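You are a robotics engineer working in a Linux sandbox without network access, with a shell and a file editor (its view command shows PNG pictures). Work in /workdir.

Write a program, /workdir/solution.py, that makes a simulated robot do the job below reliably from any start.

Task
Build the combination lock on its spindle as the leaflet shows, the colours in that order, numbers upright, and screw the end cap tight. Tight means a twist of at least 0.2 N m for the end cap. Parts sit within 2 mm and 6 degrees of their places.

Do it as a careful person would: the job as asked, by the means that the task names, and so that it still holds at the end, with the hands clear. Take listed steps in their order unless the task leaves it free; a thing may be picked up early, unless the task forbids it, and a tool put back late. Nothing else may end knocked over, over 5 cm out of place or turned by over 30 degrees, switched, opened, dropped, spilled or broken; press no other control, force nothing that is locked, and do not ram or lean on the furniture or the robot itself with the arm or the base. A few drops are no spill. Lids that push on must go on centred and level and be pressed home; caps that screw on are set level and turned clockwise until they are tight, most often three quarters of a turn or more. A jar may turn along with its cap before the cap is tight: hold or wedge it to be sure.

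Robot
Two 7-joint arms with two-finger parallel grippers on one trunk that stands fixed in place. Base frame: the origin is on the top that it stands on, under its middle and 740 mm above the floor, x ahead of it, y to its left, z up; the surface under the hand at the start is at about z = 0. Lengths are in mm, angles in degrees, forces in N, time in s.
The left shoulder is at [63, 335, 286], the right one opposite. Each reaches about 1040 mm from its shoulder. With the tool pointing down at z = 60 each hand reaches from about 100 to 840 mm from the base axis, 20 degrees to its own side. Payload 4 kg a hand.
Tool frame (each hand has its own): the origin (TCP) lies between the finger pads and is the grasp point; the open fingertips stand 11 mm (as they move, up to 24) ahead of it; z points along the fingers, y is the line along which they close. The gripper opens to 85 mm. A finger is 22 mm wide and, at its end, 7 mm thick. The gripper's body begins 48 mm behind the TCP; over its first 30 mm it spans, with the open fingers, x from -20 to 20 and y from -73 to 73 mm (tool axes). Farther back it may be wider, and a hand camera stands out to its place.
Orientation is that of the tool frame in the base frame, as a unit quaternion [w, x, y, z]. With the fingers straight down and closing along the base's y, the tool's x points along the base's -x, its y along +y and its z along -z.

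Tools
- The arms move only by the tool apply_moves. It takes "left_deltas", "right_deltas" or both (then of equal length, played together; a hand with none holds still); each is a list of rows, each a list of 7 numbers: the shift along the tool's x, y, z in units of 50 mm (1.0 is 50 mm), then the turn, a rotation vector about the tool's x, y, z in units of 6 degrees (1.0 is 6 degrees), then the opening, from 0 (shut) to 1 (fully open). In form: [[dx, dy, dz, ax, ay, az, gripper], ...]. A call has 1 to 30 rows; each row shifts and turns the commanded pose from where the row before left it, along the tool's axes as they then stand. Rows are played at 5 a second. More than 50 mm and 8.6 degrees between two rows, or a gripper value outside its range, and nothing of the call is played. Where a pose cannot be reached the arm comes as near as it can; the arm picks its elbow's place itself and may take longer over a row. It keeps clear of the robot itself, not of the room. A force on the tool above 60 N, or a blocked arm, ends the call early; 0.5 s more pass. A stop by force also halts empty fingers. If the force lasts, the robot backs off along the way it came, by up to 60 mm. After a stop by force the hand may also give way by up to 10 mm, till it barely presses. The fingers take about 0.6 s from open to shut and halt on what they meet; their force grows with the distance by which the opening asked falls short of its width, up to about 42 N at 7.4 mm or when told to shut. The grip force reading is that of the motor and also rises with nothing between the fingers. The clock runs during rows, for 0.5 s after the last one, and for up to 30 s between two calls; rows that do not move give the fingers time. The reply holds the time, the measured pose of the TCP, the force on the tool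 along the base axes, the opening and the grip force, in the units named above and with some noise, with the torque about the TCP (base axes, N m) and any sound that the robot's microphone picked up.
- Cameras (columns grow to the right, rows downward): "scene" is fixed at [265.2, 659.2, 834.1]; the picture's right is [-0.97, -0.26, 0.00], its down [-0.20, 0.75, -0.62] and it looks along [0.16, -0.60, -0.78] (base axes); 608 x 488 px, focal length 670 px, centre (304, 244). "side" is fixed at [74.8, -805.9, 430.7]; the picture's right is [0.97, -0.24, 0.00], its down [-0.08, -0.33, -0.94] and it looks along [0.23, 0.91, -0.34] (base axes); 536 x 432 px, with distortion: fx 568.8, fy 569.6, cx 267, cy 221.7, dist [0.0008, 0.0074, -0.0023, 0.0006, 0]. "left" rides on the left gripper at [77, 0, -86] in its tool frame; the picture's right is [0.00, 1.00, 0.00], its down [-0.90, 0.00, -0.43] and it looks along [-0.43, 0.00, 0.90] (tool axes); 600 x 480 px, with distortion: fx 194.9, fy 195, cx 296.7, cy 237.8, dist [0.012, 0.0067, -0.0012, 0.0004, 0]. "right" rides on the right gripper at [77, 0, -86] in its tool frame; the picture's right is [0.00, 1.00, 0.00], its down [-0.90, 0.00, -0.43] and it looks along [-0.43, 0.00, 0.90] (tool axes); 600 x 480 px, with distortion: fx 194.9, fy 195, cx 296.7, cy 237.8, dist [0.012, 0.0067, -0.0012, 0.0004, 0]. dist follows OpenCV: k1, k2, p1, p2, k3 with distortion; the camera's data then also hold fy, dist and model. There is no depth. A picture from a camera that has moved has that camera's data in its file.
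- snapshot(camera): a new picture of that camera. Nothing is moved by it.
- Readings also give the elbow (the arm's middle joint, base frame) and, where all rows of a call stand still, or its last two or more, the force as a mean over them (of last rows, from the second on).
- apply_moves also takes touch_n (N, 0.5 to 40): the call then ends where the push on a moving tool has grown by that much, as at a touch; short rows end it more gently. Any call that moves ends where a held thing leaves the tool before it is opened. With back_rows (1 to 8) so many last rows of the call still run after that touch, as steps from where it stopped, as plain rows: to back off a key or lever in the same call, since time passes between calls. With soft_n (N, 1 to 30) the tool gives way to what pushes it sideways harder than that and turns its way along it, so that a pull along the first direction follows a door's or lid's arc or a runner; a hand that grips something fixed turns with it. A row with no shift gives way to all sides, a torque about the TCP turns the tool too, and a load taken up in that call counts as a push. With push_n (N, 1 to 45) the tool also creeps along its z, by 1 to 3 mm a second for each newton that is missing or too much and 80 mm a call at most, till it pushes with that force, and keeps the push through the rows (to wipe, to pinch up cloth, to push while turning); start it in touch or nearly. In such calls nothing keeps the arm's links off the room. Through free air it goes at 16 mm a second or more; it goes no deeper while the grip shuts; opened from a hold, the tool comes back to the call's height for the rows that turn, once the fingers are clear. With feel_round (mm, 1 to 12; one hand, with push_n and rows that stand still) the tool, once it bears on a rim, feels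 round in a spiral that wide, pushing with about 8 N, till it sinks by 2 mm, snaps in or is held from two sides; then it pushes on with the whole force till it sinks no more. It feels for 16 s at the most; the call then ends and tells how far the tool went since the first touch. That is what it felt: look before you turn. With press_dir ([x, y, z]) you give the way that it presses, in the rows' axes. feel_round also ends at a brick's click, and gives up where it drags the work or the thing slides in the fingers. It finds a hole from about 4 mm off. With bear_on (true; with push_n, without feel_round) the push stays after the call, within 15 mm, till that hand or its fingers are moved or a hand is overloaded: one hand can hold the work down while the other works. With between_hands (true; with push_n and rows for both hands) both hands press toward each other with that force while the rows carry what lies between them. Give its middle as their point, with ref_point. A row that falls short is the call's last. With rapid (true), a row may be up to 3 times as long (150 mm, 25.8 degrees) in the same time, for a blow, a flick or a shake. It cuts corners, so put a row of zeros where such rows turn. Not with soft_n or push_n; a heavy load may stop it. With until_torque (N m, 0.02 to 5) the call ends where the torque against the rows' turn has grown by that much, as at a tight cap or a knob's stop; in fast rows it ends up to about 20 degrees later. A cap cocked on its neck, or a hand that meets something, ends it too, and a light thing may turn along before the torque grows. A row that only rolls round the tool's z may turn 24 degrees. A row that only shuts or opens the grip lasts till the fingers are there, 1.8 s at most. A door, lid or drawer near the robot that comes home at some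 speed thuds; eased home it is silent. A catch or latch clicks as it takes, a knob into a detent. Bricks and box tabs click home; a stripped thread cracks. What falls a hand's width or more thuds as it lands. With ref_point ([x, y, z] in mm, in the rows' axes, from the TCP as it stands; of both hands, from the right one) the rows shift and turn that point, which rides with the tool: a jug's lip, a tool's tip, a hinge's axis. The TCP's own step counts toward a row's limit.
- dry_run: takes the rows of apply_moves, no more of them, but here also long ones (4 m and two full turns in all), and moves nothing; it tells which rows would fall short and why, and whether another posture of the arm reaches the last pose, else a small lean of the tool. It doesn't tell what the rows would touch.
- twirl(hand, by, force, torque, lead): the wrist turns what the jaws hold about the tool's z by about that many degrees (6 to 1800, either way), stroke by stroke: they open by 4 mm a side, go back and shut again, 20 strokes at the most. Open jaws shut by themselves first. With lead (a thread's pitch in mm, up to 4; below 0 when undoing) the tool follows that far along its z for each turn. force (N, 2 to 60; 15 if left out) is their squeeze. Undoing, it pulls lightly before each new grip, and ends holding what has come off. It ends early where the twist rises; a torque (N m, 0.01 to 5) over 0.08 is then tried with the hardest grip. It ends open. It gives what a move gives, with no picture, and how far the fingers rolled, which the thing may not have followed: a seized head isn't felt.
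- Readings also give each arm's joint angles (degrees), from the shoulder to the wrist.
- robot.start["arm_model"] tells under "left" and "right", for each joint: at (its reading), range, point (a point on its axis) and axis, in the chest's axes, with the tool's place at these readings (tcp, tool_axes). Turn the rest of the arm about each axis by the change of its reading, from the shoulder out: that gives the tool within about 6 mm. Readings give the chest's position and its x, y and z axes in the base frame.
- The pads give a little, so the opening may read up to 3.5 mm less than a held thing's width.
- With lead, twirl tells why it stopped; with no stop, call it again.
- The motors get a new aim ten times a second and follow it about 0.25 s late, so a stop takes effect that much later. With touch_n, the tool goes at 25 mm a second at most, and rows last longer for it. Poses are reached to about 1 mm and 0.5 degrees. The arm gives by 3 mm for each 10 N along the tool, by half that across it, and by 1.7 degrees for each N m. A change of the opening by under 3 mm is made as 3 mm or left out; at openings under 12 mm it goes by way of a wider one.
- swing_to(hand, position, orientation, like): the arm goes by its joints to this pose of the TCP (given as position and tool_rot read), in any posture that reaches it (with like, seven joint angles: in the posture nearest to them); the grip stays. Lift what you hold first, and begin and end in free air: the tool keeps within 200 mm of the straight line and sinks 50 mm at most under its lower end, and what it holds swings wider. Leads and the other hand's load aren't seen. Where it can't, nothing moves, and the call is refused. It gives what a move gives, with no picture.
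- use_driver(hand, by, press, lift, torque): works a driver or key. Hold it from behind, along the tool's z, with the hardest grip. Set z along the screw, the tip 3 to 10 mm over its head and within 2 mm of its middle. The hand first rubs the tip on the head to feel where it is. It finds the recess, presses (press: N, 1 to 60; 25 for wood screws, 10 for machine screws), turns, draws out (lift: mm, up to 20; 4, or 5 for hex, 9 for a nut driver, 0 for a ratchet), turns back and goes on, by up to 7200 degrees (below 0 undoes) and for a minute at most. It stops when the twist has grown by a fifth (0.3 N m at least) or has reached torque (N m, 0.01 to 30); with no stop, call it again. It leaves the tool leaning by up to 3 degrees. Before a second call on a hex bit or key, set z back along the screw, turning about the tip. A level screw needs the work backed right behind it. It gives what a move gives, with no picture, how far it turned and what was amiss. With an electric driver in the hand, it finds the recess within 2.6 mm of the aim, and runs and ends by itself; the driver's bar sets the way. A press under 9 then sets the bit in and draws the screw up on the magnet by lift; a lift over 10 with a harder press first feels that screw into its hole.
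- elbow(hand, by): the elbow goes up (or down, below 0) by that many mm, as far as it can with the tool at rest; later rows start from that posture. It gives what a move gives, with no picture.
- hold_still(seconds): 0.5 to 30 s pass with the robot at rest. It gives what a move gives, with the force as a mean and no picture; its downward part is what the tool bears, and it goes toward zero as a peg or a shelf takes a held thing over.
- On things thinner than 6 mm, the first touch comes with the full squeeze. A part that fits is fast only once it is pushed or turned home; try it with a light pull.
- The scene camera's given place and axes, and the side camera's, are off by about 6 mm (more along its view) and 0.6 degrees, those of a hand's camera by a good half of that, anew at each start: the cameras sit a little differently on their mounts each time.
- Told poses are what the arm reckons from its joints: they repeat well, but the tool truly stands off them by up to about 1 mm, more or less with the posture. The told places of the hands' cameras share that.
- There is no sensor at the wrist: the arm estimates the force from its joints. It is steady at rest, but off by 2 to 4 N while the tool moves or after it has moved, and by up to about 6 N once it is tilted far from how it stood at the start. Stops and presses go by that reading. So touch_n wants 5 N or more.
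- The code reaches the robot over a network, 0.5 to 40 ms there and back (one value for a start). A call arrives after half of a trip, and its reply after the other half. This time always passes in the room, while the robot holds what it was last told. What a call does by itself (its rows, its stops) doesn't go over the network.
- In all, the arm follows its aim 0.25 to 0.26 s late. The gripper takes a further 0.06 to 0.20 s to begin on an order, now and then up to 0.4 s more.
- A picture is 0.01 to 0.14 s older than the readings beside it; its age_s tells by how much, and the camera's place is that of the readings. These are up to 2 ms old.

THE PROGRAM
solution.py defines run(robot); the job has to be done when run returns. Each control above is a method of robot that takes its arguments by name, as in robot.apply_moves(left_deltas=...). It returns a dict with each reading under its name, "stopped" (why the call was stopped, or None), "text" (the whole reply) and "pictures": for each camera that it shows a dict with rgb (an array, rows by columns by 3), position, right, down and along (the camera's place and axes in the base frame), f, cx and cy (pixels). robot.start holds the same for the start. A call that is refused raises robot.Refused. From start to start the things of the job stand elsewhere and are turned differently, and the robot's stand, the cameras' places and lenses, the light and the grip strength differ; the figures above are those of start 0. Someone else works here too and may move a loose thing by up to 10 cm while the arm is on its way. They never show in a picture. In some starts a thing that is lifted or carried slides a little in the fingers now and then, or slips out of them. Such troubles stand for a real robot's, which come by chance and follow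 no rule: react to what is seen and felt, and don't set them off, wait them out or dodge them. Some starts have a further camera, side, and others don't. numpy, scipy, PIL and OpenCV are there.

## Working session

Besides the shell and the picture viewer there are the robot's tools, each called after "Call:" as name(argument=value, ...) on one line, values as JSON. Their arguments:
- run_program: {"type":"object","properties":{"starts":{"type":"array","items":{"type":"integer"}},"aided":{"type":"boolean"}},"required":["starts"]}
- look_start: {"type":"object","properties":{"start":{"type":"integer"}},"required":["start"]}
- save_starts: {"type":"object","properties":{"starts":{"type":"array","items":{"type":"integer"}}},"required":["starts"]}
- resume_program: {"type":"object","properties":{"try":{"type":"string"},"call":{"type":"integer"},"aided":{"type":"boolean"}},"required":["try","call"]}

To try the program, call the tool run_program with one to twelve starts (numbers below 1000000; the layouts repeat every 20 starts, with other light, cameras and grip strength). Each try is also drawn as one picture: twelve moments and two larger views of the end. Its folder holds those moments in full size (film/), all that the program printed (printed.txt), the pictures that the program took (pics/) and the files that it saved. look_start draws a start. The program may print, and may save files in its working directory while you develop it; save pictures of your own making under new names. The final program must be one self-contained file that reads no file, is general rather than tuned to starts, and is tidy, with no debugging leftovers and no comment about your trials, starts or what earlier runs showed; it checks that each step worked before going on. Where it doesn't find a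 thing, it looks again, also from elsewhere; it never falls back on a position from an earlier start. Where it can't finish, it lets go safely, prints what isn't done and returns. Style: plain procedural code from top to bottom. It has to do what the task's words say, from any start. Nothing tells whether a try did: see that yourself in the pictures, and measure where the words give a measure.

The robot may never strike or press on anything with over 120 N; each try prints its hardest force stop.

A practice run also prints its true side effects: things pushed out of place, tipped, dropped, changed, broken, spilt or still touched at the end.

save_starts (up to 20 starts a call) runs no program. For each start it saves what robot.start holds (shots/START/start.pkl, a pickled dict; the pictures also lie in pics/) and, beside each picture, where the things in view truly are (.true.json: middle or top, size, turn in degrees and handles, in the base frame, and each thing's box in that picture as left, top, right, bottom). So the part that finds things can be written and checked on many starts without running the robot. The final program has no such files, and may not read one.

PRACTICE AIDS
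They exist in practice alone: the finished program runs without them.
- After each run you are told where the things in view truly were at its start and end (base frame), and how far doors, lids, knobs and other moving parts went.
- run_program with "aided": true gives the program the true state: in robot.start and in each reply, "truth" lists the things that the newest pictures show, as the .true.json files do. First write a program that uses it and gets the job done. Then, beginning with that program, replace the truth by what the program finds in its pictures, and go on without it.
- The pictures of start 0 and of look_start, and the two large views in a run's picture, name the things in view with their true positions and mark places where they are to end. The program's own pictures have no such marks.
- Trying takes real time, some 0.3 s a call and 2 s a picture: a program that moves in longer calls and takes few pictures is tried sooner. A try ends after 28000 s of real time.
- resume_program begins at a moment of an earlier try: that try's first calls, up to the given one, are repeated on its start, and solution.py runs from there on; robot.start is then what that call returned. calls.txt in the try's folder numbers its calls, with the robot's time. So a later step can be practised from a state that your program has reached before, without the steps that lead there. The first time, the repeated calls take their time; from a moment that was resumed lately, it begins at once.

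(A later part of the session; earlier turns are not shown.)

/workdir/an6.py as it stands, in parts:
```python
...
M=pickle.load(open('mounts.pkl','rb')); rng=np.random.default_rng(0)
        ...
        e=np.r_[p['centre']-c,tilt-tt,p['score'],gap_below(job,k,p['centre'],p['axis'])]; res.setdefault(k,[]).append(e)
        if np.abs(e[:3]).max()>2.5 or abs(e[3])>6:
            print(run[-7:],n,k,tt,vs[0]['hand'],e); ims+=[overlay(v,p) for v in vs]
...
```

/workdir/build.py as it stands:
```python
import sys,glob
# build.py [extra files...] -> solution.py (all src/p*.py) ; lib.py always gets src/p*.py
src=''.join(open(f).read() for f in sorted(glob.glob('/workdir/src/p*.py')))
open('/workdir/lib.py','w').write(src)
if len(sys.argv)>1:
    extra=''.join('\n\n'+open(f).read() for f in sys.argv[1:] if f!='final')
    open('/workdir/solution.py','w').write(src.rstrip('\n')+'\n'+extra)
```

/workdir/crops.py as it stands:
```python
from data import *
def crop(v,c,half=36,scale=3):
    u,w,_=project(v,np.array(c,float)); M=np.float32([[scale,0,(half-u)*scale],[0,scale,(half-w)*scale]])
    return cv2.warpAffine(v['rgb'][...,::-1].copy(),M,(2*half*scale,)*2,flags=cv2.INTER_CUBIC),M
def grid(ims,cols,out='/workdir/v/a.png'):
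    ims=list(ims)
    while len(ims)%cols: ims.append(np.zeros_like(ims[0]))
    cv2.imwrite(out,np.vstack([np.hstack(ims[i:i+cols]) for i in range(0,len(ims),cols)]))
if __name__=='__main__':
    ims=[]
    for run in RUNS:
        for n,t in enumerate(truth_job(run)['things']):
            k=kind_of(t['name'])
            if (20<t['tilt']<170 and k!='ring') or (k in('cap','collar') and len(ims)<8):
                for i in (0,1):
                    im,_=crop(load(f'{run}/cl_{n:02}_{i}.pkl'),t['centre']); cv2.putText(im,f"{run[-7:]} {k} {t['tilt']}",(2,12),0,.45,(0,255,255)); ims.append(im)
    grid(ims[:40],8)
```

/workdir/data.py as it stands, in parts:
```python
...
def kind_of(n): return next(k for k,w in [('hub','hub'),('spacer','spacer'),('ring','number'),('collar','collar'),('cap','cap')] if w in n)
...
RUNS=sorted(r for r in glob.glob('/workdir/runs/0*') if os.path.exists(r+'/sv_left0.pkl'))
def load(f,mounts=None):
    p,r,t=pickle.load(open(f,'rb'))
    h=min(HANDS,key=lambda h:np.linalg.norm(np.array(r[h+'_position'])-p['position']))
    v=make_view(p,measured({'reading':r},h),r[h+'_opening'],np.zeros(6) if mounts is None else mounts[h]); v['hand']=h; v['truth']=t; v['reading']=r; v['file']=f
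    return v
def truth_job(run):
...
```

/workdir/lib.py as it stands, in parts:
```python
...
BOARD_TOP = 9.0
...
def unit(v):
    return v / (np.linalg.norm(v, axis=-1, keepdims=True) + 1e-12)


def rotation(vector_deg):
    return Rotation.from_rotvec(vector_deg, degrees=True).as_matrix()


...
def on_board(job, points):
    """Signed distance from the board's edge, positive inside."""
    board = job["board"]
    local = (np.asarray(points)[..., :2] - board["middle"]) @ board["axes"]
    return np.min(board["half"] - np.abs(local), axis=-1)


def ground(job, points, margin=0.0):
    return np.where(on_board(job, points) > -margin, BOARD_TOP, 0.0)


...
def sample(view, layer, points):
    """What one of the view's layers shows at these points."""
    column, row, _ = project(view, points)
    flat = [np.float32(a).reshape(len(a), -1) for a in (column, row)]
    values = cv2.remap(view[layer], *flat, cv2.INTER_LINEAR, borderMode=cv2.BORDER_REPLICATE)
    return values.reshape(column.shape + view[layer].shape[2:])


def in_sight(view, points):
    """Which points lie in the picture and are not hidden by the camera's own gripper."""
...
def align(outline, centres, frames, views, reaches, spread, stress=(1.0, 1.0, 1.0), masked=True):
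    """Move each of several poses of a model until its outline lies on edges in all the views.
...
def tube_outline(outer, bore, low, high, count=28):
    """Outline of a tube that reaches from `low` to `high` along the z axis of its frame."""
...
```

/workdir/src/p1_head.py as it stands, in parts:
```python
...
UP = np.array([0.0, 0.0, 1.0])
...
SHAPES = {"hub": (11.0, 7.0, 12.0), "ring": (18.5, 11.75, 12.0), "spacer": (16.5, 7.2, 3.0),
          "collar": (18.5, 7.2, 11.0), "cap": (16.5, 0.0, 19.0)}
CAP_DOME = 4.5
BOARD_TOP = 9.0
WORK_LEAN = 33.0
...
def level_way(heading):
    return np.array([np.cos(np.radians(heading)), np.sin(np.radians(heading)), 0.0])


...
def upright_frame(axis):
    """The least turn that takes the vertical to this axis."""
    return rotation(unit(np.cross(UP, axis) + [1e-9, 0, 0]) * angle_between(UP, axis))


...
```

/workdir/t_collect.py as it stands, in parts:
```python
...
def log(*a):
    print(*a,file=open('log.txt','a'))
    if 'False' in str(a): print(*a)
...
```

```bash
cd /workdir; python3 - <<'E'
s=open('src/p1_head.py').read()
s=s.replace('CAP_DOME = 4.5\n','''# The parts' corners are rounded: outer radius, bore radius, foot and top of the tubes that their outlines match.
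OUTLINES = {"hub": (10.6, 7.25, -5.9, 5.9), "ring": (18.9, 11.75, -5.0, 5.0), "spacer": (16.7, 7.4, -1.2, 1.2),
            "collar": (18.5, 7.2, -4.8, 4.8), "cap": (16.5, 0.0, -9.5, 5.0)}
SPACER_STAND = 8.0
''')
open('src/p1_head.py','w').write(s)
E
cat > src/p4_find.py <<'E'
# ---------------------------------------------------------------- finding things

def stress_for(kind):
    """Weights of lightness, redness and yellowness in edges; brass glints too much to trust its lightness."""
    return (0.5, 1.0, 1.3) if kind == "hub" else (1.0, 1.0, 1.0)


def gaps_below(job, kind, centres, frames):
    """Height of a part's lowest point over the table or the board, for each of several poses."""
    outer, _, height = SHAPES[kind]
    rim = np.array([level_way(angle) * (outer - 0.5) + UP * level * height
                    for angle in range(0, 360, 10) for level in (-0.5, 0.0, 0.5)])
    points = centres[:, None] + rim @ np.transpose(frames, (0, 2, 1))
    return np.min(points[..., 2] - ground(job, points, -2.0), axis=1)


def tilt_of(axis):
    return np.degrees(np.arccos(np.minimum(np.abs(axis[..., 2]), 1.0)))


def fit_part(job, views, kind, near, thorough=True):
    """The resting pose near a place in which a part of this kind best explains the edges in the views."""
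    outline, stress = tube_outline(*OUTLINES[kind]), stress_for(kind)
    offsets = [np.zeros(3)] + [5.0 * level_way(heading) for heading in range(0, 360, 60 if thorough else 120)]
    tilts = ((25, 60), (50, 45), (90, 45)) if thorough else ((35, 90), (90, 90))
    ways = [np.cos(np.radians(tilt)) * UP + np.sin(np.radians(tilt)) * level_way(heading)
            for tilt, step in tilts for heading in range(0, 360, step)]
    fits = []
    for axes, spread in (([UP], (5, 5, 0.6, 0.3, 0.3, 0.3)), (ways, (5, 5, 2.5, 20, 20, 20))):
        frames = np.array([upright_frame(axis) for axis in axes for _ in offsets])
        centres = np.array([near + offset for _ in axes for offset in offsets])
        centres[:, 2] -= gaps_below(job, kind, centres, frames)
        if kind == "spacer" and len(axes) == 1:
            centres, frames = np.vstack([centres, centres + UP * SPACER_STAND]), np.vstack([frames, frames])
        centres, frames, scores = align(outline, centres, frames, views, (4, 3, 2), spread, stress)
        best = np.argsort(-scores)[:10]
        centres, frames, scores = align(outline, centres[best], frames[best], views, (2, 1.5, 1.5, 1.5), spread, stress)
        if len(axes) > 1:
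            tilt = tilt_of(frames[:, :, 2])
            unpropped = (np.abs(on_board(job, centres)) > SHAPES[kind][0] + 4) & (tilt < 78)
            floating = np.maximum(np.abs(gaps_below(job, kind, centres, frames)) - 2.0, 0)
            scores = scores - 0.02 - 0.08 * unpropped - 0.03 * floating - 0.2 * (tilt < 9)
        fits += zip(scores, centres, frames[:, :, 2])
    score, centre, axis = max(fits, key=lambda fit: fit[0])
    return {"kind": kind, "centre": centre, "axis": axis if tilt_of(axis) > 9 else UP, "score": score}


E
python3 build.py; sed -i 's/part_outline(p\[.kind.\])/tube_outline(*OUTLINES[p["kind"]])/; s/gap_below(job,k,p\[.centre.\],p\[.axis.\])/gaps_below(job,k,p["centre"][None],upright_frame(p["axis"])[None])[0]/; s/if np.abs(e\[:3\]).max()>2.5 or abs(e\[3\])>6:/if np.abs(e[:3]).max()>2.8 or abs(e[3])>4 or tt>8:/' an6.py; python3 an6.py
```

```text
_start2 3 ring 18 right [ 0.78  0.17 -1.43 -0.9   0.77 -1.93]
_start2 5 hub 43 right [ -0.03   0.31  -1.58 -13.66   0.38  -1.82]
_start2 10 hub 0 left [ 1.54 -0.4   2.44 16.23  0.4  -0.25]
_start2 13 hub 90 left [-0.11 -1.85 -2.72 -2.02  0.4  -2.42]
_start8 6 ring 20 right [ 0.35  1.38 -0.39 -0.27  0.73 -0.11]
_start8 7 cap 28 right [ 1.89  0.8   0.53  4.01  0.68 -0.  ]
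_start8 10 hub 40 left [2.15 0.24 1.   8.32 0.53 0.2 ]
_start8 14 hub 41 left [ 0.83 -0.37  0.32  3.38  0.49 -0.31]
_start1 0 ring 35 left [-0.4   0.67  0.24 -1.43  0.65 -0.71]
start11 2 ring 19 left [ 0.5  -1.07  0.93  0.46  0.61  0.27]
start11 7 hub 90 right [-0.14 -1.21 -1.3  -2.13  0.4  -2.  ]
start11 10 ring 23 right [ 1.41 -1.23 -0.05  0.55  0.67 -0.75]
start17 2 ring 32 left [ 1.28  0.27  0.09 -0.19  0.73 -0.5 ]
start17 8 ring 17 left [-0.58  1.53 -0.29 -0.64  0.67 -0.1 ]
start17 13 hub 47 left [-0.45  0.97  0.61  1.29  0.52 -0.19]
start18 2 ring 28 left [ 0.33 -0.47  1.01 -0.52  0.66  0.38]
start18 11 collar 27 right [ 0.74  0.79 -0.1   0.34  0.55 -0.23]
_start7 9 hub 0 left [-2.25 -0.44  2.02 21.45  0.42 -1.4 ]
_start7 11 hub 0 left [ 0.39 -1.55  2.09 13.37  0.41 -0.17]
_start7 13 hub 90 right [ 0.43 -0.89 -1.1  -0.47  0.48 -0.65]
_start8 6 ring 20 left [ 0.38 -0.61 -0.18 -1.11  0.7   0.31]
_start8 7 cap 28 left [ 2.55 -0.27 -0.3   3.1   0.54 -0.7 ]
_start8 10 hub 40 left [ -0.83  -1.99   1.55 -14.1    0.41   1.13]
_start8 14 hub 41 right [ 0.8   0.98  0.36 -0.04  0.59 -0.05]
_start9 1 ring 33 left [-1.04 -1.1   0.21 -0.45  0.77  0.47]
_start9 5 collar 31 left [-1.14 -1.34  0.45 -0.87  0.59 -0.34]
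_start9 7 hub 0 left [-0.57 -0.28  1.8   9.24  0.44  0.2 ]
_start9 10 cap 25 left [ 0.01  0.36 -1.56  2.27  0.37 -2.31]
_start9 12 hub 0 right [-0.94 -1.55  1.53 11.51  0.45 -0.44]
ring 44 mean [ 0.   -0.39  0.12 -0.19  0.65  0.06] sd [0.98 0.93 0.42 0.42 0.07 0.47] minscore 0.44
collar 9 mean [-0.11 -0.26 -0.51 -0.06  0.63 -0.22] sd [0.76 1.09 0.53 0.31 0.05 0.37] minscore 0.55
hub 43 mean [ 0.06 -0.55  0.3   1.15  0.58 -0.06] sd [0.81 0.83 0.95 5.99 0.11 0.73] minscore 0.38
spacer 36 mean [0.04 0.14 0.07 0.   0.79 8.57] sd [0.65 0.9  0.54 0.   0.07 0.54] minscore 0.59
cap 9 mean [ 0.25 -0.05 -0.53  1.04  0.6  -0.38] sd [1.1  0.79 0.6  1.53 0.09 0.78] minscore 0.37
31.298077821731567
```

```bash
cd /workdir; cat > an8.py <<'E'
from an6 import *
S=[]
for run in RUNS:
    job=truth_job(run)
    for n,t in enumerate(job['things']):
        k=kind_of(t['name']); c=np.array(t['centre'],float)
        if k!='hub': continue
        vs=[load(f'{run}/cl_{n:02}_{i}.pkl',M[run]) for i in (0,1)]
        if not all(in_sight(v,c) and np.linalg.norm(v['position']-c)<230 for v in vs): continue
        if not any(x['centre']==t['centre'] for x in vs[1]['truth']): continue
        for v in vs: v.pop('truth'); v.pop('shades'); v.pop('tones')
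        S.append((job,vs,c,min(t['tilt'],180-t['tilt'])))
def lin(rgb): return np.float32(rgb@np.array([[0.33,1,.5],[.34,-1,.5],[.33,0,-1]]))
def mk(a,b,off=12):
    def f(rgb):
        s=np.log(np.float32(rgb)+off); L=s.mean(-1); Y=(s[...,0]+s[...,1])/2-s[...,2]
        return np.float32(np.stack([100+(L-L.mean())*a*100,Y*0,Y*b*100],-1))
    return f
def ratio(a,b):
    def f(rgb):
        r=np.float32(rgb); L=r.mean(-1); Y=((r[...,0]+r[...,1])/2-r[...,2])/(L+20)
        return np.float32(np.stack([100+np.log((L+20)/150)*a*100,Y*0,Y*b*100],-1))
    return f
for name,f,st in [('lin',lin,(.5,1,1.3)),('lin1',lin,(1,1,1)),('log.3',mk(.3,1),(1,1,1)),('log.1',mk(.1,1),(1,1,1)),('log.6',mk(.6,1),(1,1,1)),('rat.3',ratio(.3,1),(1,1,1))]:
    lib.stress_for=lambda k:st; E=[]; rng=np.random.default_rng(0)
    for job,vs,c,tt in S:
        ws=[dict(v,tones=f(v['rgb'])) for v in vs]
        p=fit_part(job,ws,'hub',np.r_[c[:2]+rng.normal(0,2,2),15]); E.append([tilt_of(p['axis'])-tt,np.linalg.norm(p['centre']-c),p['score'],tt])
    E=np.array(E); print(name,'flat wrong',(E[E[:,3]<8,0]>5).sum(),'of',(E[:,3]<8).sum(),'tilted err',E[E[:,3]>8,0].round(),'pos',E[:,1].mean().round(2),E[:,1].max().round(1),'score',E[:,2].mean().round(2),E[:,2].min().round(2))
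E
time python3 an8.py
```

```text
lin flat wrong 3 of 38 tilted err [-8. -2. -1.  4. -2. -2.  1. -3.  2. -2.] pos 1.42 2.9 score 0.59 0.34
lin1 flat wrong 7 of 38 tilted err [ -8.  -1.   3. -15.  -3.  -2.   2.  -1.  -3.  -1.] pos 1.62 4.3 score 0.58 0.35
log.3 flat wrong 5 of 38 tilted err [-10.  -2.   8.   7.  -2.  -2.   3.  -2. -11.   4.] pos 1.62 4.5 score 0.48 0.31
log.1 flat wrong 6 of 38 tilted err [-10.  -2.   8.   6.  -2.  -2.   3.  -4.   7.   4.] pos 1.75 5.3 score 0.47 0.3
log.6 flat wrong 4 of 38 tilted err [-12.  -2.   6.   8.  -3.  -3.   4.  -2. -10.   5.] pos 1.6 5.6 score 0.53 0.35
rat.3 flat wrong 6 of 38 tilted err [ -8.  -2.   5. -10.  -3.  -3.   4.  -3. -11.   4.] pos 1.66 4.6 score 0.46 0.29
real	1m10.169s
user	1m2.107s
sys	0m9.786s
```

```bash
cd /workdir
python3 - <<'E'
s=open('src/p4_find.py').read()
s=s.replace('''            unpropped = (np.abs(on_board(job, centres)) > SHAPES[kind][0] + 4) & (tilt < 78)
''','''            least = np.degrees(np.arcsin(BOARD_TOP / 2 / SHAPES[kind][0])) - 2
            unpropped = ((np.abs(on_board(job, centres) + 4) > SHAPES[kind][0]) | (tilt < least)) & (tilt < 78)
''').replace("0.08 * unpropped","0.15 * unpropped")
s+='''def plan_grid(low, high, z, cell=2.0):
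    x, y = np.meshgrid(np.arange(low[0], high[0], cell), np.arange(low[1], high[1], cell), indexing="ij")
    return np.stack([x, y, np.full_like(x, z)], axis=-1)


def steepness(view, points):
    """How well a view shows these points from above: 0 where hidden or seen at a graze."""
    way = unit(view["position"] - points)
    return in_sight(view, points) * np.clip(way[..., 2] - 0.5, 0, 1)


def find_board(views):
    """The wooden board as a rectangle: its middle, axes and half sizes."""
    grid = plan_grid((0, -600), (680, 600), BOARD_TOP)
    votes, weights = 0.0, 1e-6
    for view in views:
        warmth = view["shades"][..., 1:] @ np.float32([0.5, 0.87])
        view["wooden"] = np.float32(np.abs(cv2.blur(warmth, (3, 3)) - np.percentile(warmth, 40) - 0.34) < 0.17)
        weight = steepness(view, grid)
        votes, weights = votes + weight * sample(view, "wooden", grid), weights + weight
    wood = cv2.morphologyEx(np.uint8(votes / weights > 0.5), cv2.MORPH_OPEN, np.ones((3, 3)))
    contours = cv2.findContours(wood, cv2.RETR_EXTERNAL, cv2.CHAIN_APPROX_NONE)[0]
    if not contours or max(map(cv2.contourArea, contours)) < 20000:
        return None
    columns, rows = max(contours, key=cv2.contourArea)[:, 0].T
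    edge = grid[rows, columns, :2]
    fits = []
    for angle in np.arange(-30, 30, 0.25):
        axes = rotation(UP * angle)[:2, :2]
        local, sides, count = edge @ axes, [], 0
        for values, sign in itertools.product(local.T, (-1, 1)):
            outermost = np.sort(sign * values[sign * values > np.max(sign * values) - 45])
            crowd = np.searchsorted(outermost, outermost + 3.0) - np.arange(len(outermost))
            first = np.argmax(crowd)
            sides.append(sign * (outermost[first:first + crowd[first]].mean() + 1.0))
            count += crowd[first]
        fits.append((count - abs(angle), np.reshape(sides, (2, 2)), axes))
    _, sides, axes = max(fits, key=lambda fit: fit[0])
    return {"middle": axes @ sides.mean(axis=1), "axes": axes, "half": np.diff(sides)[:, 0] / 2}


def wood_shade(job, view):
    """The board's colour in this view, which the parts' colours are judged against."""
    board = job["board"]
    points = plan_grid(-board["half"] + 8, board["half"] - 8, BOARD_TOP, 8.0).reshape(-1, 3)
    points[:, :2] = board["middle"] + points[:, :2] @ board["axes"].T
    points = points[steepness(view, points) > 0]
    return np.median(sample(view, "shades", points), axis=0) if len(points) > 40 else None


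def oddness(views, grid):
    """How much each cell of the grid differs from the table or board round it, and how well it is seen."""
    total, weights = 0.0, 1e-6
    for view in views:
        shade = sample(view, "shades", grid) - view["wood"]
        coded = np.uint8(np.clip(shade * [60, 100, 100] + 128, 0, 255))
        difference = (np.float32(coded) - cv2.medianBlur(coded, 33)) / [60 * 0.5, 100 * 0.25, 100 * 0.25]
        weight = steepness(view, grid)
        total, weights = total + weight * np.minimum(np.linalg.norm(difference, axis=-1), 1.0), weights + weight
    return total / weights, weights


def peaks(values, grid, radius, least):
    highest = cv2.dilate(values, cv2.getStructuringElement(cv2.MORPH_ELLIPSE, (2 * radius + 1,) * 2))
    found = (values == highest) & (values > least)
    return grid[found][np.argsort(-values[found])]


'''
open('src/p4_find.py','w').write(s)
E
python3 build.py; cat > an9.py <<'E'
from an6 import *
ims=[]
for run in RUNS:
    if 'start5' in run: continue
    tj=truth_job(run); vs=[load(f,M[run]) for f in sorted(glob.glob(f'{run}/sv_*.pkl'))]
    b=find_board(vs); job={'board':b}; print(run[-7:],b['middle']-tj['board']['middle'],b['half'],b['axes'][0,1].round(3))
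    for v in vs: v['wood']=wood_shade(job,v)
    g=plan_grid((50,-520),(560,460),15); o,w=oddness(vs,g)
    im=cv2.cvtColor(np.uint8(o*255),cv2.COLOR_GRAY2BGR); im[w<.05]=(80,0,0)
    for p in peaks(cv2.GaussianBlur(o,(0,0),4),g,8,.2): cv2.circle(im,(int((p[1]+520)/2),int((p[0]-50)/2)),1,(0,0,255),-1)
    for t in tj['things']: cv2.circle(im,(int((t['centre'][1]+520)/2),int((t['centre'][0]-50)/2)),13,(0,255,0),1)
    ims.append(im)
grid(ims,3)
E
time python3 an9.py
```

```text
_start2 [0.84 1.2 ] [128.71 308.83] 0.0
_start8 [2.1  0.89] [129.41 311.59] -0.004
_start1 [-0.36  2.29] [129.11 307.96] 0.0
start11 [0.92 0.74] [128.77 308.41] 0.0
start17 [0.82 1.87] [128.75 308.49] 0.0
start18 [-0.36  2.  ] [129.19 310.65] 0.0
_start7 [-0.11 -1.35] [129.5  311.29] 0.0
_start8 [2.5  1.09] [129.38 312.08] -0.004
_start9 [ 0.   -0.94] [129.17 309.73] 0.0
real	0m3.665s
user	0m3.383s
sys	0m0.322s
```

View /workdir/v/a.png

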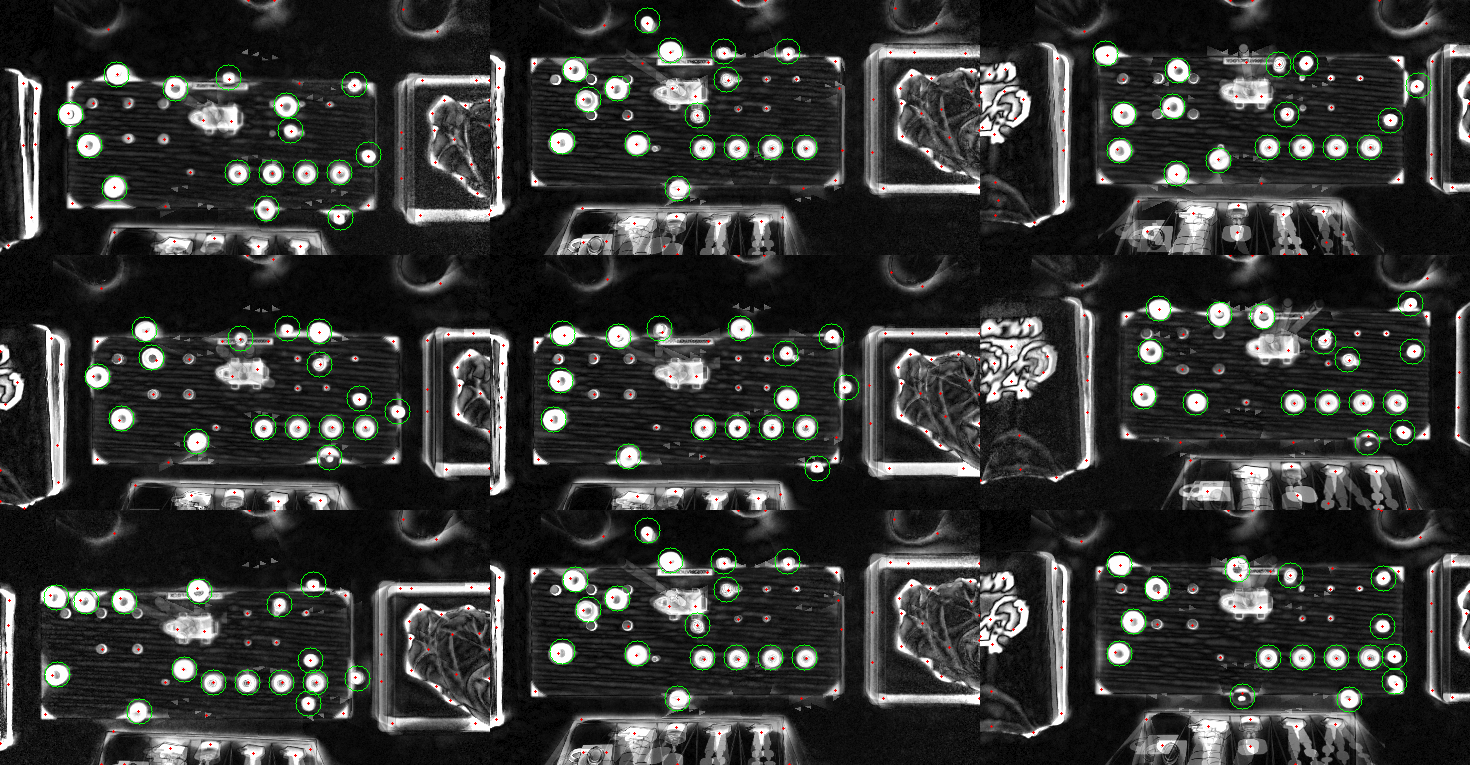

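```bash
cd /workdir && ls && wc -l src/*.py && cat src/p1_head.py src/p2_motion.py
```

```text
__pycache__
an1.py
an2.py
an3.py
an4.py
an5.py
an6.py
an7.py
an8.py
an9.py
avg.pkl
build.py
crops.py
data.py
dev.py
lib.py
m1.py
m2.py
mont.py
mounts.pkl
mounts_ref.pkl
part_motion.py
pics
runs
shots
show.py
solution.py
src
start0
t_collect.py
tab.py
v
   89 src/p1_head.py
  242 src/p2_motion.py
  178 src/p3_vision.py
  116 src/p4_find.py
  625 total
"""Builds the combination lock on its spindle in the leaflet's order and screws the end cap tight."""

import itertools

import cv2
import numpy as np
from scipy.ndimage import map_coordinates
from scipy.optimize import least_squares
from scipy.spatial.transform import Rotation

UP = np.array([0.0, 0.0, 1.0])
HANDS = ("left", "right")
SIDE = {"left": 1.0, "right": -1.0}
FULL_OPENING = 85.0
CAMERA_IN_TOOL = np.array([77.0, 0.0, -86.0])
# Edges of an open finger pad that its camera sees, with y counted from the pad's face.
PAD_EDGES = np.array([[[7, 0, 11.4], [-7, 0, 11.4]], [[-10.6, 0, 6], [-10.6, 0, -22]],
                      [[11, 1.6, 7], [11, 1.6, -23]], [[11, 6.75, -2], [11, 6.75, -23]],
                      [[11, 2.2, -25.8], [11, 6.2, -25.8]], [[11, 0, 8.4], [11, 6, 8.4]]])

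# Outer radius, bore radius and height of the kit's parts, in mm.
SHAPES = {"hub": (11.0, 7.0, 12.0), "ring": (18.5, 11.75, 12.0), "spacer": (16.5, 7.2, 3.0),
          "collar": (18.5, 7.2, 11.0), "cap": (16.5, 0.0, 19.0)}
# The parts' corners are rounded: outer radius, bore radius, foot and top of the tubes that their outlines match.
OUTLINES = {"hub": (10.6, 7.25, -5.9, 5.9), "ring": (18.9, 11.75, -5.0, 5.0), "spacer": (16.7, 7.4, -1.2, 1.2),
            "collar": (18.5, 7.2, -4.8, 4.8), "cap": (16.5, 0.0, -9.5, 5.0)}
SPACER_STAND = 8.0
BOARD_TOP = 9.0
WORK_LEAN = 33.0
PARK_Z = 350.0


class Unfinished(Exception):
    """The job cannot be carried on."""


# ---------------------------------------------------------------- geometry

def unit(v):
    return v / (np.linalg.norm(v, axis=-1, keepdims=True) + 1e-12)


def rotation(vector_deg):
    return Rotation.from_rotvec(vector_deg, degrees=True).as_matrix()


def turn_between(axes_a, axes_b):
    """Rotation vector in degrees, in the axes of a, that takes a to b."""
    return Rotation.from_matrix(axes_a.T @ axes_b).as_rotvec(degrees=True)


def angle_between(a, b):
    return np.degrees(np.arccos(np.clip(unit(a) @ unit(b), -1, 1)))


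def apart(a, b):
    """Level distance between points."""
    return np.linalg.norm(np.asarray(a)[..., :2] - np.asarray(b)[..., :2], axis=-1)


def level_way(heading):
    return np.array([np.cos(np.radians(heading)), np.sin(np.radians(heading)), 0.0])


def tool_axes(heading, lean):
    """Tool axes with the camera towards `heading` and the fingers leaning that way."""
    out = level_way(heading)
    s, c = np.sin(np.radians(lean)), np.cos(np.radians(lean))
    return np.column_stack([c * out + s * UP, np.cross(out, UP), s * out - c * UP])


def upright_frame(axis):
    """The least turn that takes the vertical to this axis."""
    return rotation(unit(np.cross(UP, axis) + [1e-9, 0, 0]) * angle_between(UP, axis))


def heading_of(axes):
    return np.degrees(np.arctan2(axes[0, 1], -axes[1, 1]))


def wrap(degrees):
    return (degrees + 180.0) % 360.0 - 180.0


def fingertip(opening):
    """How far the fingertips stand ahead of the TCP at this opening."""
    return np.interp(opening, [0, 22, 37, 50, 68, 85], [24.0, 24.2, 23.0, 21.0, 16.8, 11.0])


# ---------------------------------------------------------------- room for the hand

def box_points(x, y, z, spacing):
    sides = [np.linspace(low, high, int(np.ceil((high - low) / spacing)) + 1) for low, high in (x, y, z)]
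    return np.array(list(itertools.product(*sides)))


def finger_points(opening):
    gap, tip = opening / 2, fingertip(opening)
    finger = np.vstack([box_points((-11, 11), (gap, gap + 8), (tip - 18, tip), 6),
                        box_points((-14, 14), (gap, gap + 22), (tip - 45, tip - 18), 14)])
    return np.vstack([finger, finger * [1, -1, 1]])


def hand_points(opening):
    """Points that fill the fingers, the gripper, its camera and the wrist, in the tool frame."""
    half = max(opening / 2 + 32, 45)
    return np.vstack([finger_points(opening),
                      box_points((-20, 20), (-half, half), (-80, -40), 21),
                      box_points((-56, 97), (-25, 25), (-124, -86), 26),
                      box_points((-48, 78), (-50, 50), (-170, -110), 34),
                      box_points((-48, 48), (-48, 48), (-330, -170), 34)])


def on_board(job, points):
    """Signed distance from the board's edge, positive inside."""
    board = job["board"]
    local = (np.asarray(points)[..., :2] - board["middle"]) @ board["axes"]
    return np.min(board["half"] - np.abs(local), axis=-1)


def ground(job, points, margin=0.0):
    return np.where(on_board(job, points) > -margin, BOARD_TOP, 0.0)


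def top_of(part):
    outer, _, height = SHAPES[part["kind"]]
    upright = abs(part["axis"][2])
    return part["centre"][2] + upright * height / 2 + np.sqrt(max(0.0, 1 - upright ** 2)) * outer


def terrain(job, points, without=None):
    """Height that the hand has to stay above at each point, with a margin round the things.

    The leaflet leans behind the board, and other things may stand beyond the board's ends."""
    if "board" not in job:
        return np.zeros(points.shape[:-1])
    board = job["board"]
    local = (points[..., :2] - board["middle"]) @ board["axes"]
    behind, beyond = local[..., 0] - board["half"][0], np.abs(local[..., 1]) - board["half"][1]
    height = np.maximum(np.minimum(1.7 * (behind - 28), 290), np.minimum(2.5 * (beyond - 48), 90))
    if without is not None:
        height = np.where(apart(points, without["centre"]) < 45, 0.0, height)
    height = np.maximum(height, ground(job, points, 2.0))
    for part in job["parts"]:
        if part is not without:
            near = apart(points, part["centre"]) < SHAPES[part["kind"]][0] + 4
            height = np.maximum(height, near * top_of(part))
    for column in (np.zeros(2), *(arm["shoulder"] for arm in job["arm"].values())):
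        height = np.where(apart(points, column) < 72, 420.0, height)
    if "tip" in job:
        distance = apart(points, job["tip"])
        height = np.maximum(height, np.where(distance < 32, job["tip"][2], (distance < 42) * 45.0))
    return height


def clearance(job, position, axes, points, without=None):
    points = position + points @ axes.T
    return np.min(points[:, 2] - terrain(job, points, without))


# ---------------------------------------------------------------- arms

def other(hand):
    return HANDS[hand == "left"]


def measured(job, hand):
    w, x, y, z = job["reading"][hand + "_tool_rot"]
    return np.array(job["reading"][hand + "_position"], float), Rotation.from_quat([x, y, z, w]).as_matrix()


def describe_arm(start, hand):
    model = start["arm_model"][hand]
    points = np.array(model["point"], float) + start["chest position"]
    tcp = np.array(model["tcp"], float) + start["chest position"]
    return {"shoulder": np.append(points[0, :2], points[1, 2]),
            "upper": np.linalg.norm(points[3] - points[1]),
            "fore": np.linalg.norm(points[5] - points[3]),
            "hand": np.linalg.norm(tcp - points[5])}


def posture(arm, position, axes):
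    """Bearing, shoulder stoop, elbow bend, forearm twist, wrist flex and roll, with the elbow up."""
    reach = position - arm["hand"] * axes[:, 2] - arm["shoulder"]
    cosine = (reach @ reach - arm["upper"] ** 2 - arm["fore"] ** 2) / (2 * arm["upper"] * arm["fore"])
    bend = np.arccos(np.clip(cosine, -1, 1))
    dip = np.degrees(np.arctan2(arm["upper"] * np.sin(bend), arm["fore"] + arm["upper"] * np.cos(bend)))
    side = unit(np.cross(UP, reach))
    forearm = rotation(side * dip) @ unit(reach)
    return (np.degrees(np.arctan2(reach[1], reach[0])), angle_between(reach, UP) + dip - np.degrees(bend),
            np.degrees(bend), angle_between(side, np.cross(forearm, axes[:, 2])),
            angle_between(forearm, axes[:, 2]), np.degrees(np.arctan2(forearm @ axes[:, 1], forearm @ axes[:, 0])))


def leeway(job, hand, position, axes):
    """Degrees left before a joint nears its end, the arm a singular posture or the hand a column."""
    _, stoop, bend, twist, flex, roll = posture(job["arm"][hand], position, axes)
    wrist = position - job["arm"][hand]["hand"] * axes[:, 2]
    column = apart(wrist, job["arm"][other(hand)]["shoulder"]) - 190
    return min(stoop, 143 - bend, bend - 20, 110 - twist, flex - 12, 113 - flex, 163 - abs(roll), column / 3)


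def rows_through(pose, waypoints, grip, step, turn):
    position, axes = pose
    rows = []
    for goal, goal_axes in waypoints:
        spin = turn_between(axes, goal_axes)
        count = int(max(1, np.ceil(np.linalg.norm(goal - position) / step), np.ceil(np.linalg.norm(spin) / turn)))
        for i in range(count):
            way = (axes @ rotation(spin * i / count)).T @ (goal - position) / count
            rows.append([*map(float, way / 50), *map(float, spin / count / 6), grip])
        position, axes = goal, goal_axes
    return rows


def follow(job, hand, waypoints, step=35.0, **options):
    """Move through the waypoints. Returns whether the hand got to the last one."""
    rows = rows_through(measured(job, hand), waypoints, job["grip"][hand], step, 8.0)
    for first in range(0, len(rows), 30):
        job["reading"] = job["robot"].apply_moves(**{hand + "_deltas": rows[first:first + 30]}, **options)
        if job["reading"]["stopped"]:
            return False
    position, axes = measured(job, hand)
    return (np.linalg.norm(position - waypoints[-1][0]) < 5
            and np.linalg.norm(turn_between(axes, waypoints[-1][1])) < 2.5)


def shift(job, hand, offset, **options):
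    position, axes = measured(job, hand)
    return follow(job, hand, [(position + offset, axes)], **options)


def settle(job, hand, position, axes, within=0.3):
    """Take out what is left between the pose that is read and the one that is wanted."""
    for _ in range(3):
        here, here_axes = measured(job, hand)
        if np.linalg.norm(here - position) < within and np.linalg.norm(turn_between(here_axes, axes)) < within:
            break
        follow(job, hand, [(position, axes)], step=10.0)


def set_opening(job, hand, opening):
    job["grip"][hand] = float(np.clip(opening / FULL_OPENING, 0, 1))
    job["reading"] = job["robot"].apply_moves(**{hand + "_deltas": [[0, 0, 0, 0, 0, 0, job["grip"][hand]]]})
    return job["reading"][hand + "_opening"]


def arc(job, hand, start, end, ease):
    """Poses from start to end that roll the wrist the way round that stays within its range.

    With `ease` the middle of the way is taken more upright and farther from the shoulder."""
    shoulder = job["arm"][hand]["shoulder"]
    middles = [np.degrees(np.arctan2(*(position - shoulder)[1::-1])) for position, _ in (start, end)]
    middles[0] -= SIDE[hand] * job["reading"][hand + "_joint angles"][6] / 2
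    headings = [middle + wrap(heading_of(axes) - middle) for middle, (_, axes) in zip(middles, (start, end))]
    leans = [turn_between(tool_axes(heading, 0), axes) for heading, (_, axes) in zip(headings, (start, end))]
    count = int(np.ceil(max(np.linalg.norm(end[0] - start[0]) / 33, abs(headings[1] - headings[0]) / 7,
                            np.linalg.norm(leans[1] - leans[0]) / 7, 1)))
    poses = []
    for t in np.arange(1, count + 1) / count:
        bulge = ease * np.sin(np.pi * t)
        lean = ((1 - t) * leans[0] + t * leans[1]) * (1 - bulge)
        position = (1 - t) * start[0] + t * end[0]
        position = position + bulge * unit((position - shoulder) * [1, 1, 0]) * max(0.0, 300 - apart(position, shoulder))
        poses.append((position, tool_axes((1 - t) * headings[0] + t * headings[1], 0) @ rotation(lean)))
    return poses


def route_to(job, hand, position, axes, ease):
    """Rise as far as needed, cross over on the level and come down on the pose."""
    here, here_axes = measured(job, hand)
    level = max(here[2], position[2])
    start, end = (np.append(here[:2], level), here_axes), (np.append(position[:2], level), axes)
    crossing = [start] + arc(job, hand, start, end, ease)
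    points = hand_points(job["reading"][hand + "_opening"])
    rise = max(0.0, *(22.0 - clearance(job, *pose, points) for pose in crossing))
    return [(point + UP * rise, point_axes) for point, point_axes in crossing] + [(position, axes)]


def raise_elbow(job, hand):
    """Bring the elbow back up if it has drifted aside, unless the upper arm stands nearly upright."""
    if abs(job["reading"][hand + "_joint angles"][2]) > 20 and posture(job["arm"][hand], *measured(job, hand))[1] > 6:
        job["reading"] = job["robot"].elbow(hand=hand, by=300)


def falls_short(job, hand, waypoints):
    rows = rows_through(measured(job, hand), waypoints, job["grip"][hand], 900.0, 90.0)
    return any("fall short" in key for key in job["robot"].dry_run(**{hand + "_deltas": rows}))


def go(job, hand, position, axes):
    """Take the hand to a pose over whatever stands in the way. Returns whether it got there."""
    routes = [route_to(job, hand, position, axes, ease) for ease in (0.0, 0.5, 1.0)]
    route = min(routes, key=lambda poses: sum(max(0.0, 12 - leeway(job, hand, *pose)) ** 2 for pose in poses)
                + poses[0][0][2])
    for first in range(0, len(route), 9):
        leg = route[first:first + 9]
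        if first:
            raise_elbow(job, hand)
        if falls_short(job, hand, leg) or not follow(job, hand, leg):
            raise_elbow(job, hand)
            return False
    raise_elbow(job, hand)
    return True


def park(job, hand):
    """Put the hand out of the other one's way, high up on its own side, with the elbow up."""
    position, axes = np.array([430.0, 560.0 * SIDE[hand], PARK_Z]), tool_axes(0, 0)
    if apart(measured(job, hand)[0], position) < 10:
        return
    if abs(job["reading"][hand + "_joint angles"][2]) < 45 and go(job, hand, position, axes):
        return
    shift(job, hand, UP * max(0.0, PARK_Z - measured(job, hand)[0][2]))
    bearing, stoop, bend, _, flex, roll = posture(job["arm"][hand], position, axes)
    like = [-SIDE[hand] * bearing, stoop, 0.0, bend, 0.0, flex, -SIDE[hand] * roll]
    x, y, z, w = Rotation.from_matrix(axes).as_quat()
    try:
        job["reading"] = job["robot"].swing_to(hand=hand, position=position.tolist(), like=[*map(float, like)],
                                               orientation=[*map(float, (w, x, y, z))])
    except job["robot"].Refused:
        go(job, hand, position, axes)


def begin(robot):
    job = {"robot": robot, "reading": robot.start, "parts": []}
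    job["arm"] = {hand: describe_arm(robot.start, hand) for hand in HANDS}
    job["grip"] = {hand: float(min(1.0, robot.start[hand + "_opening"] / FULL_OPENING)) for hand in HANDS}
    return job
```

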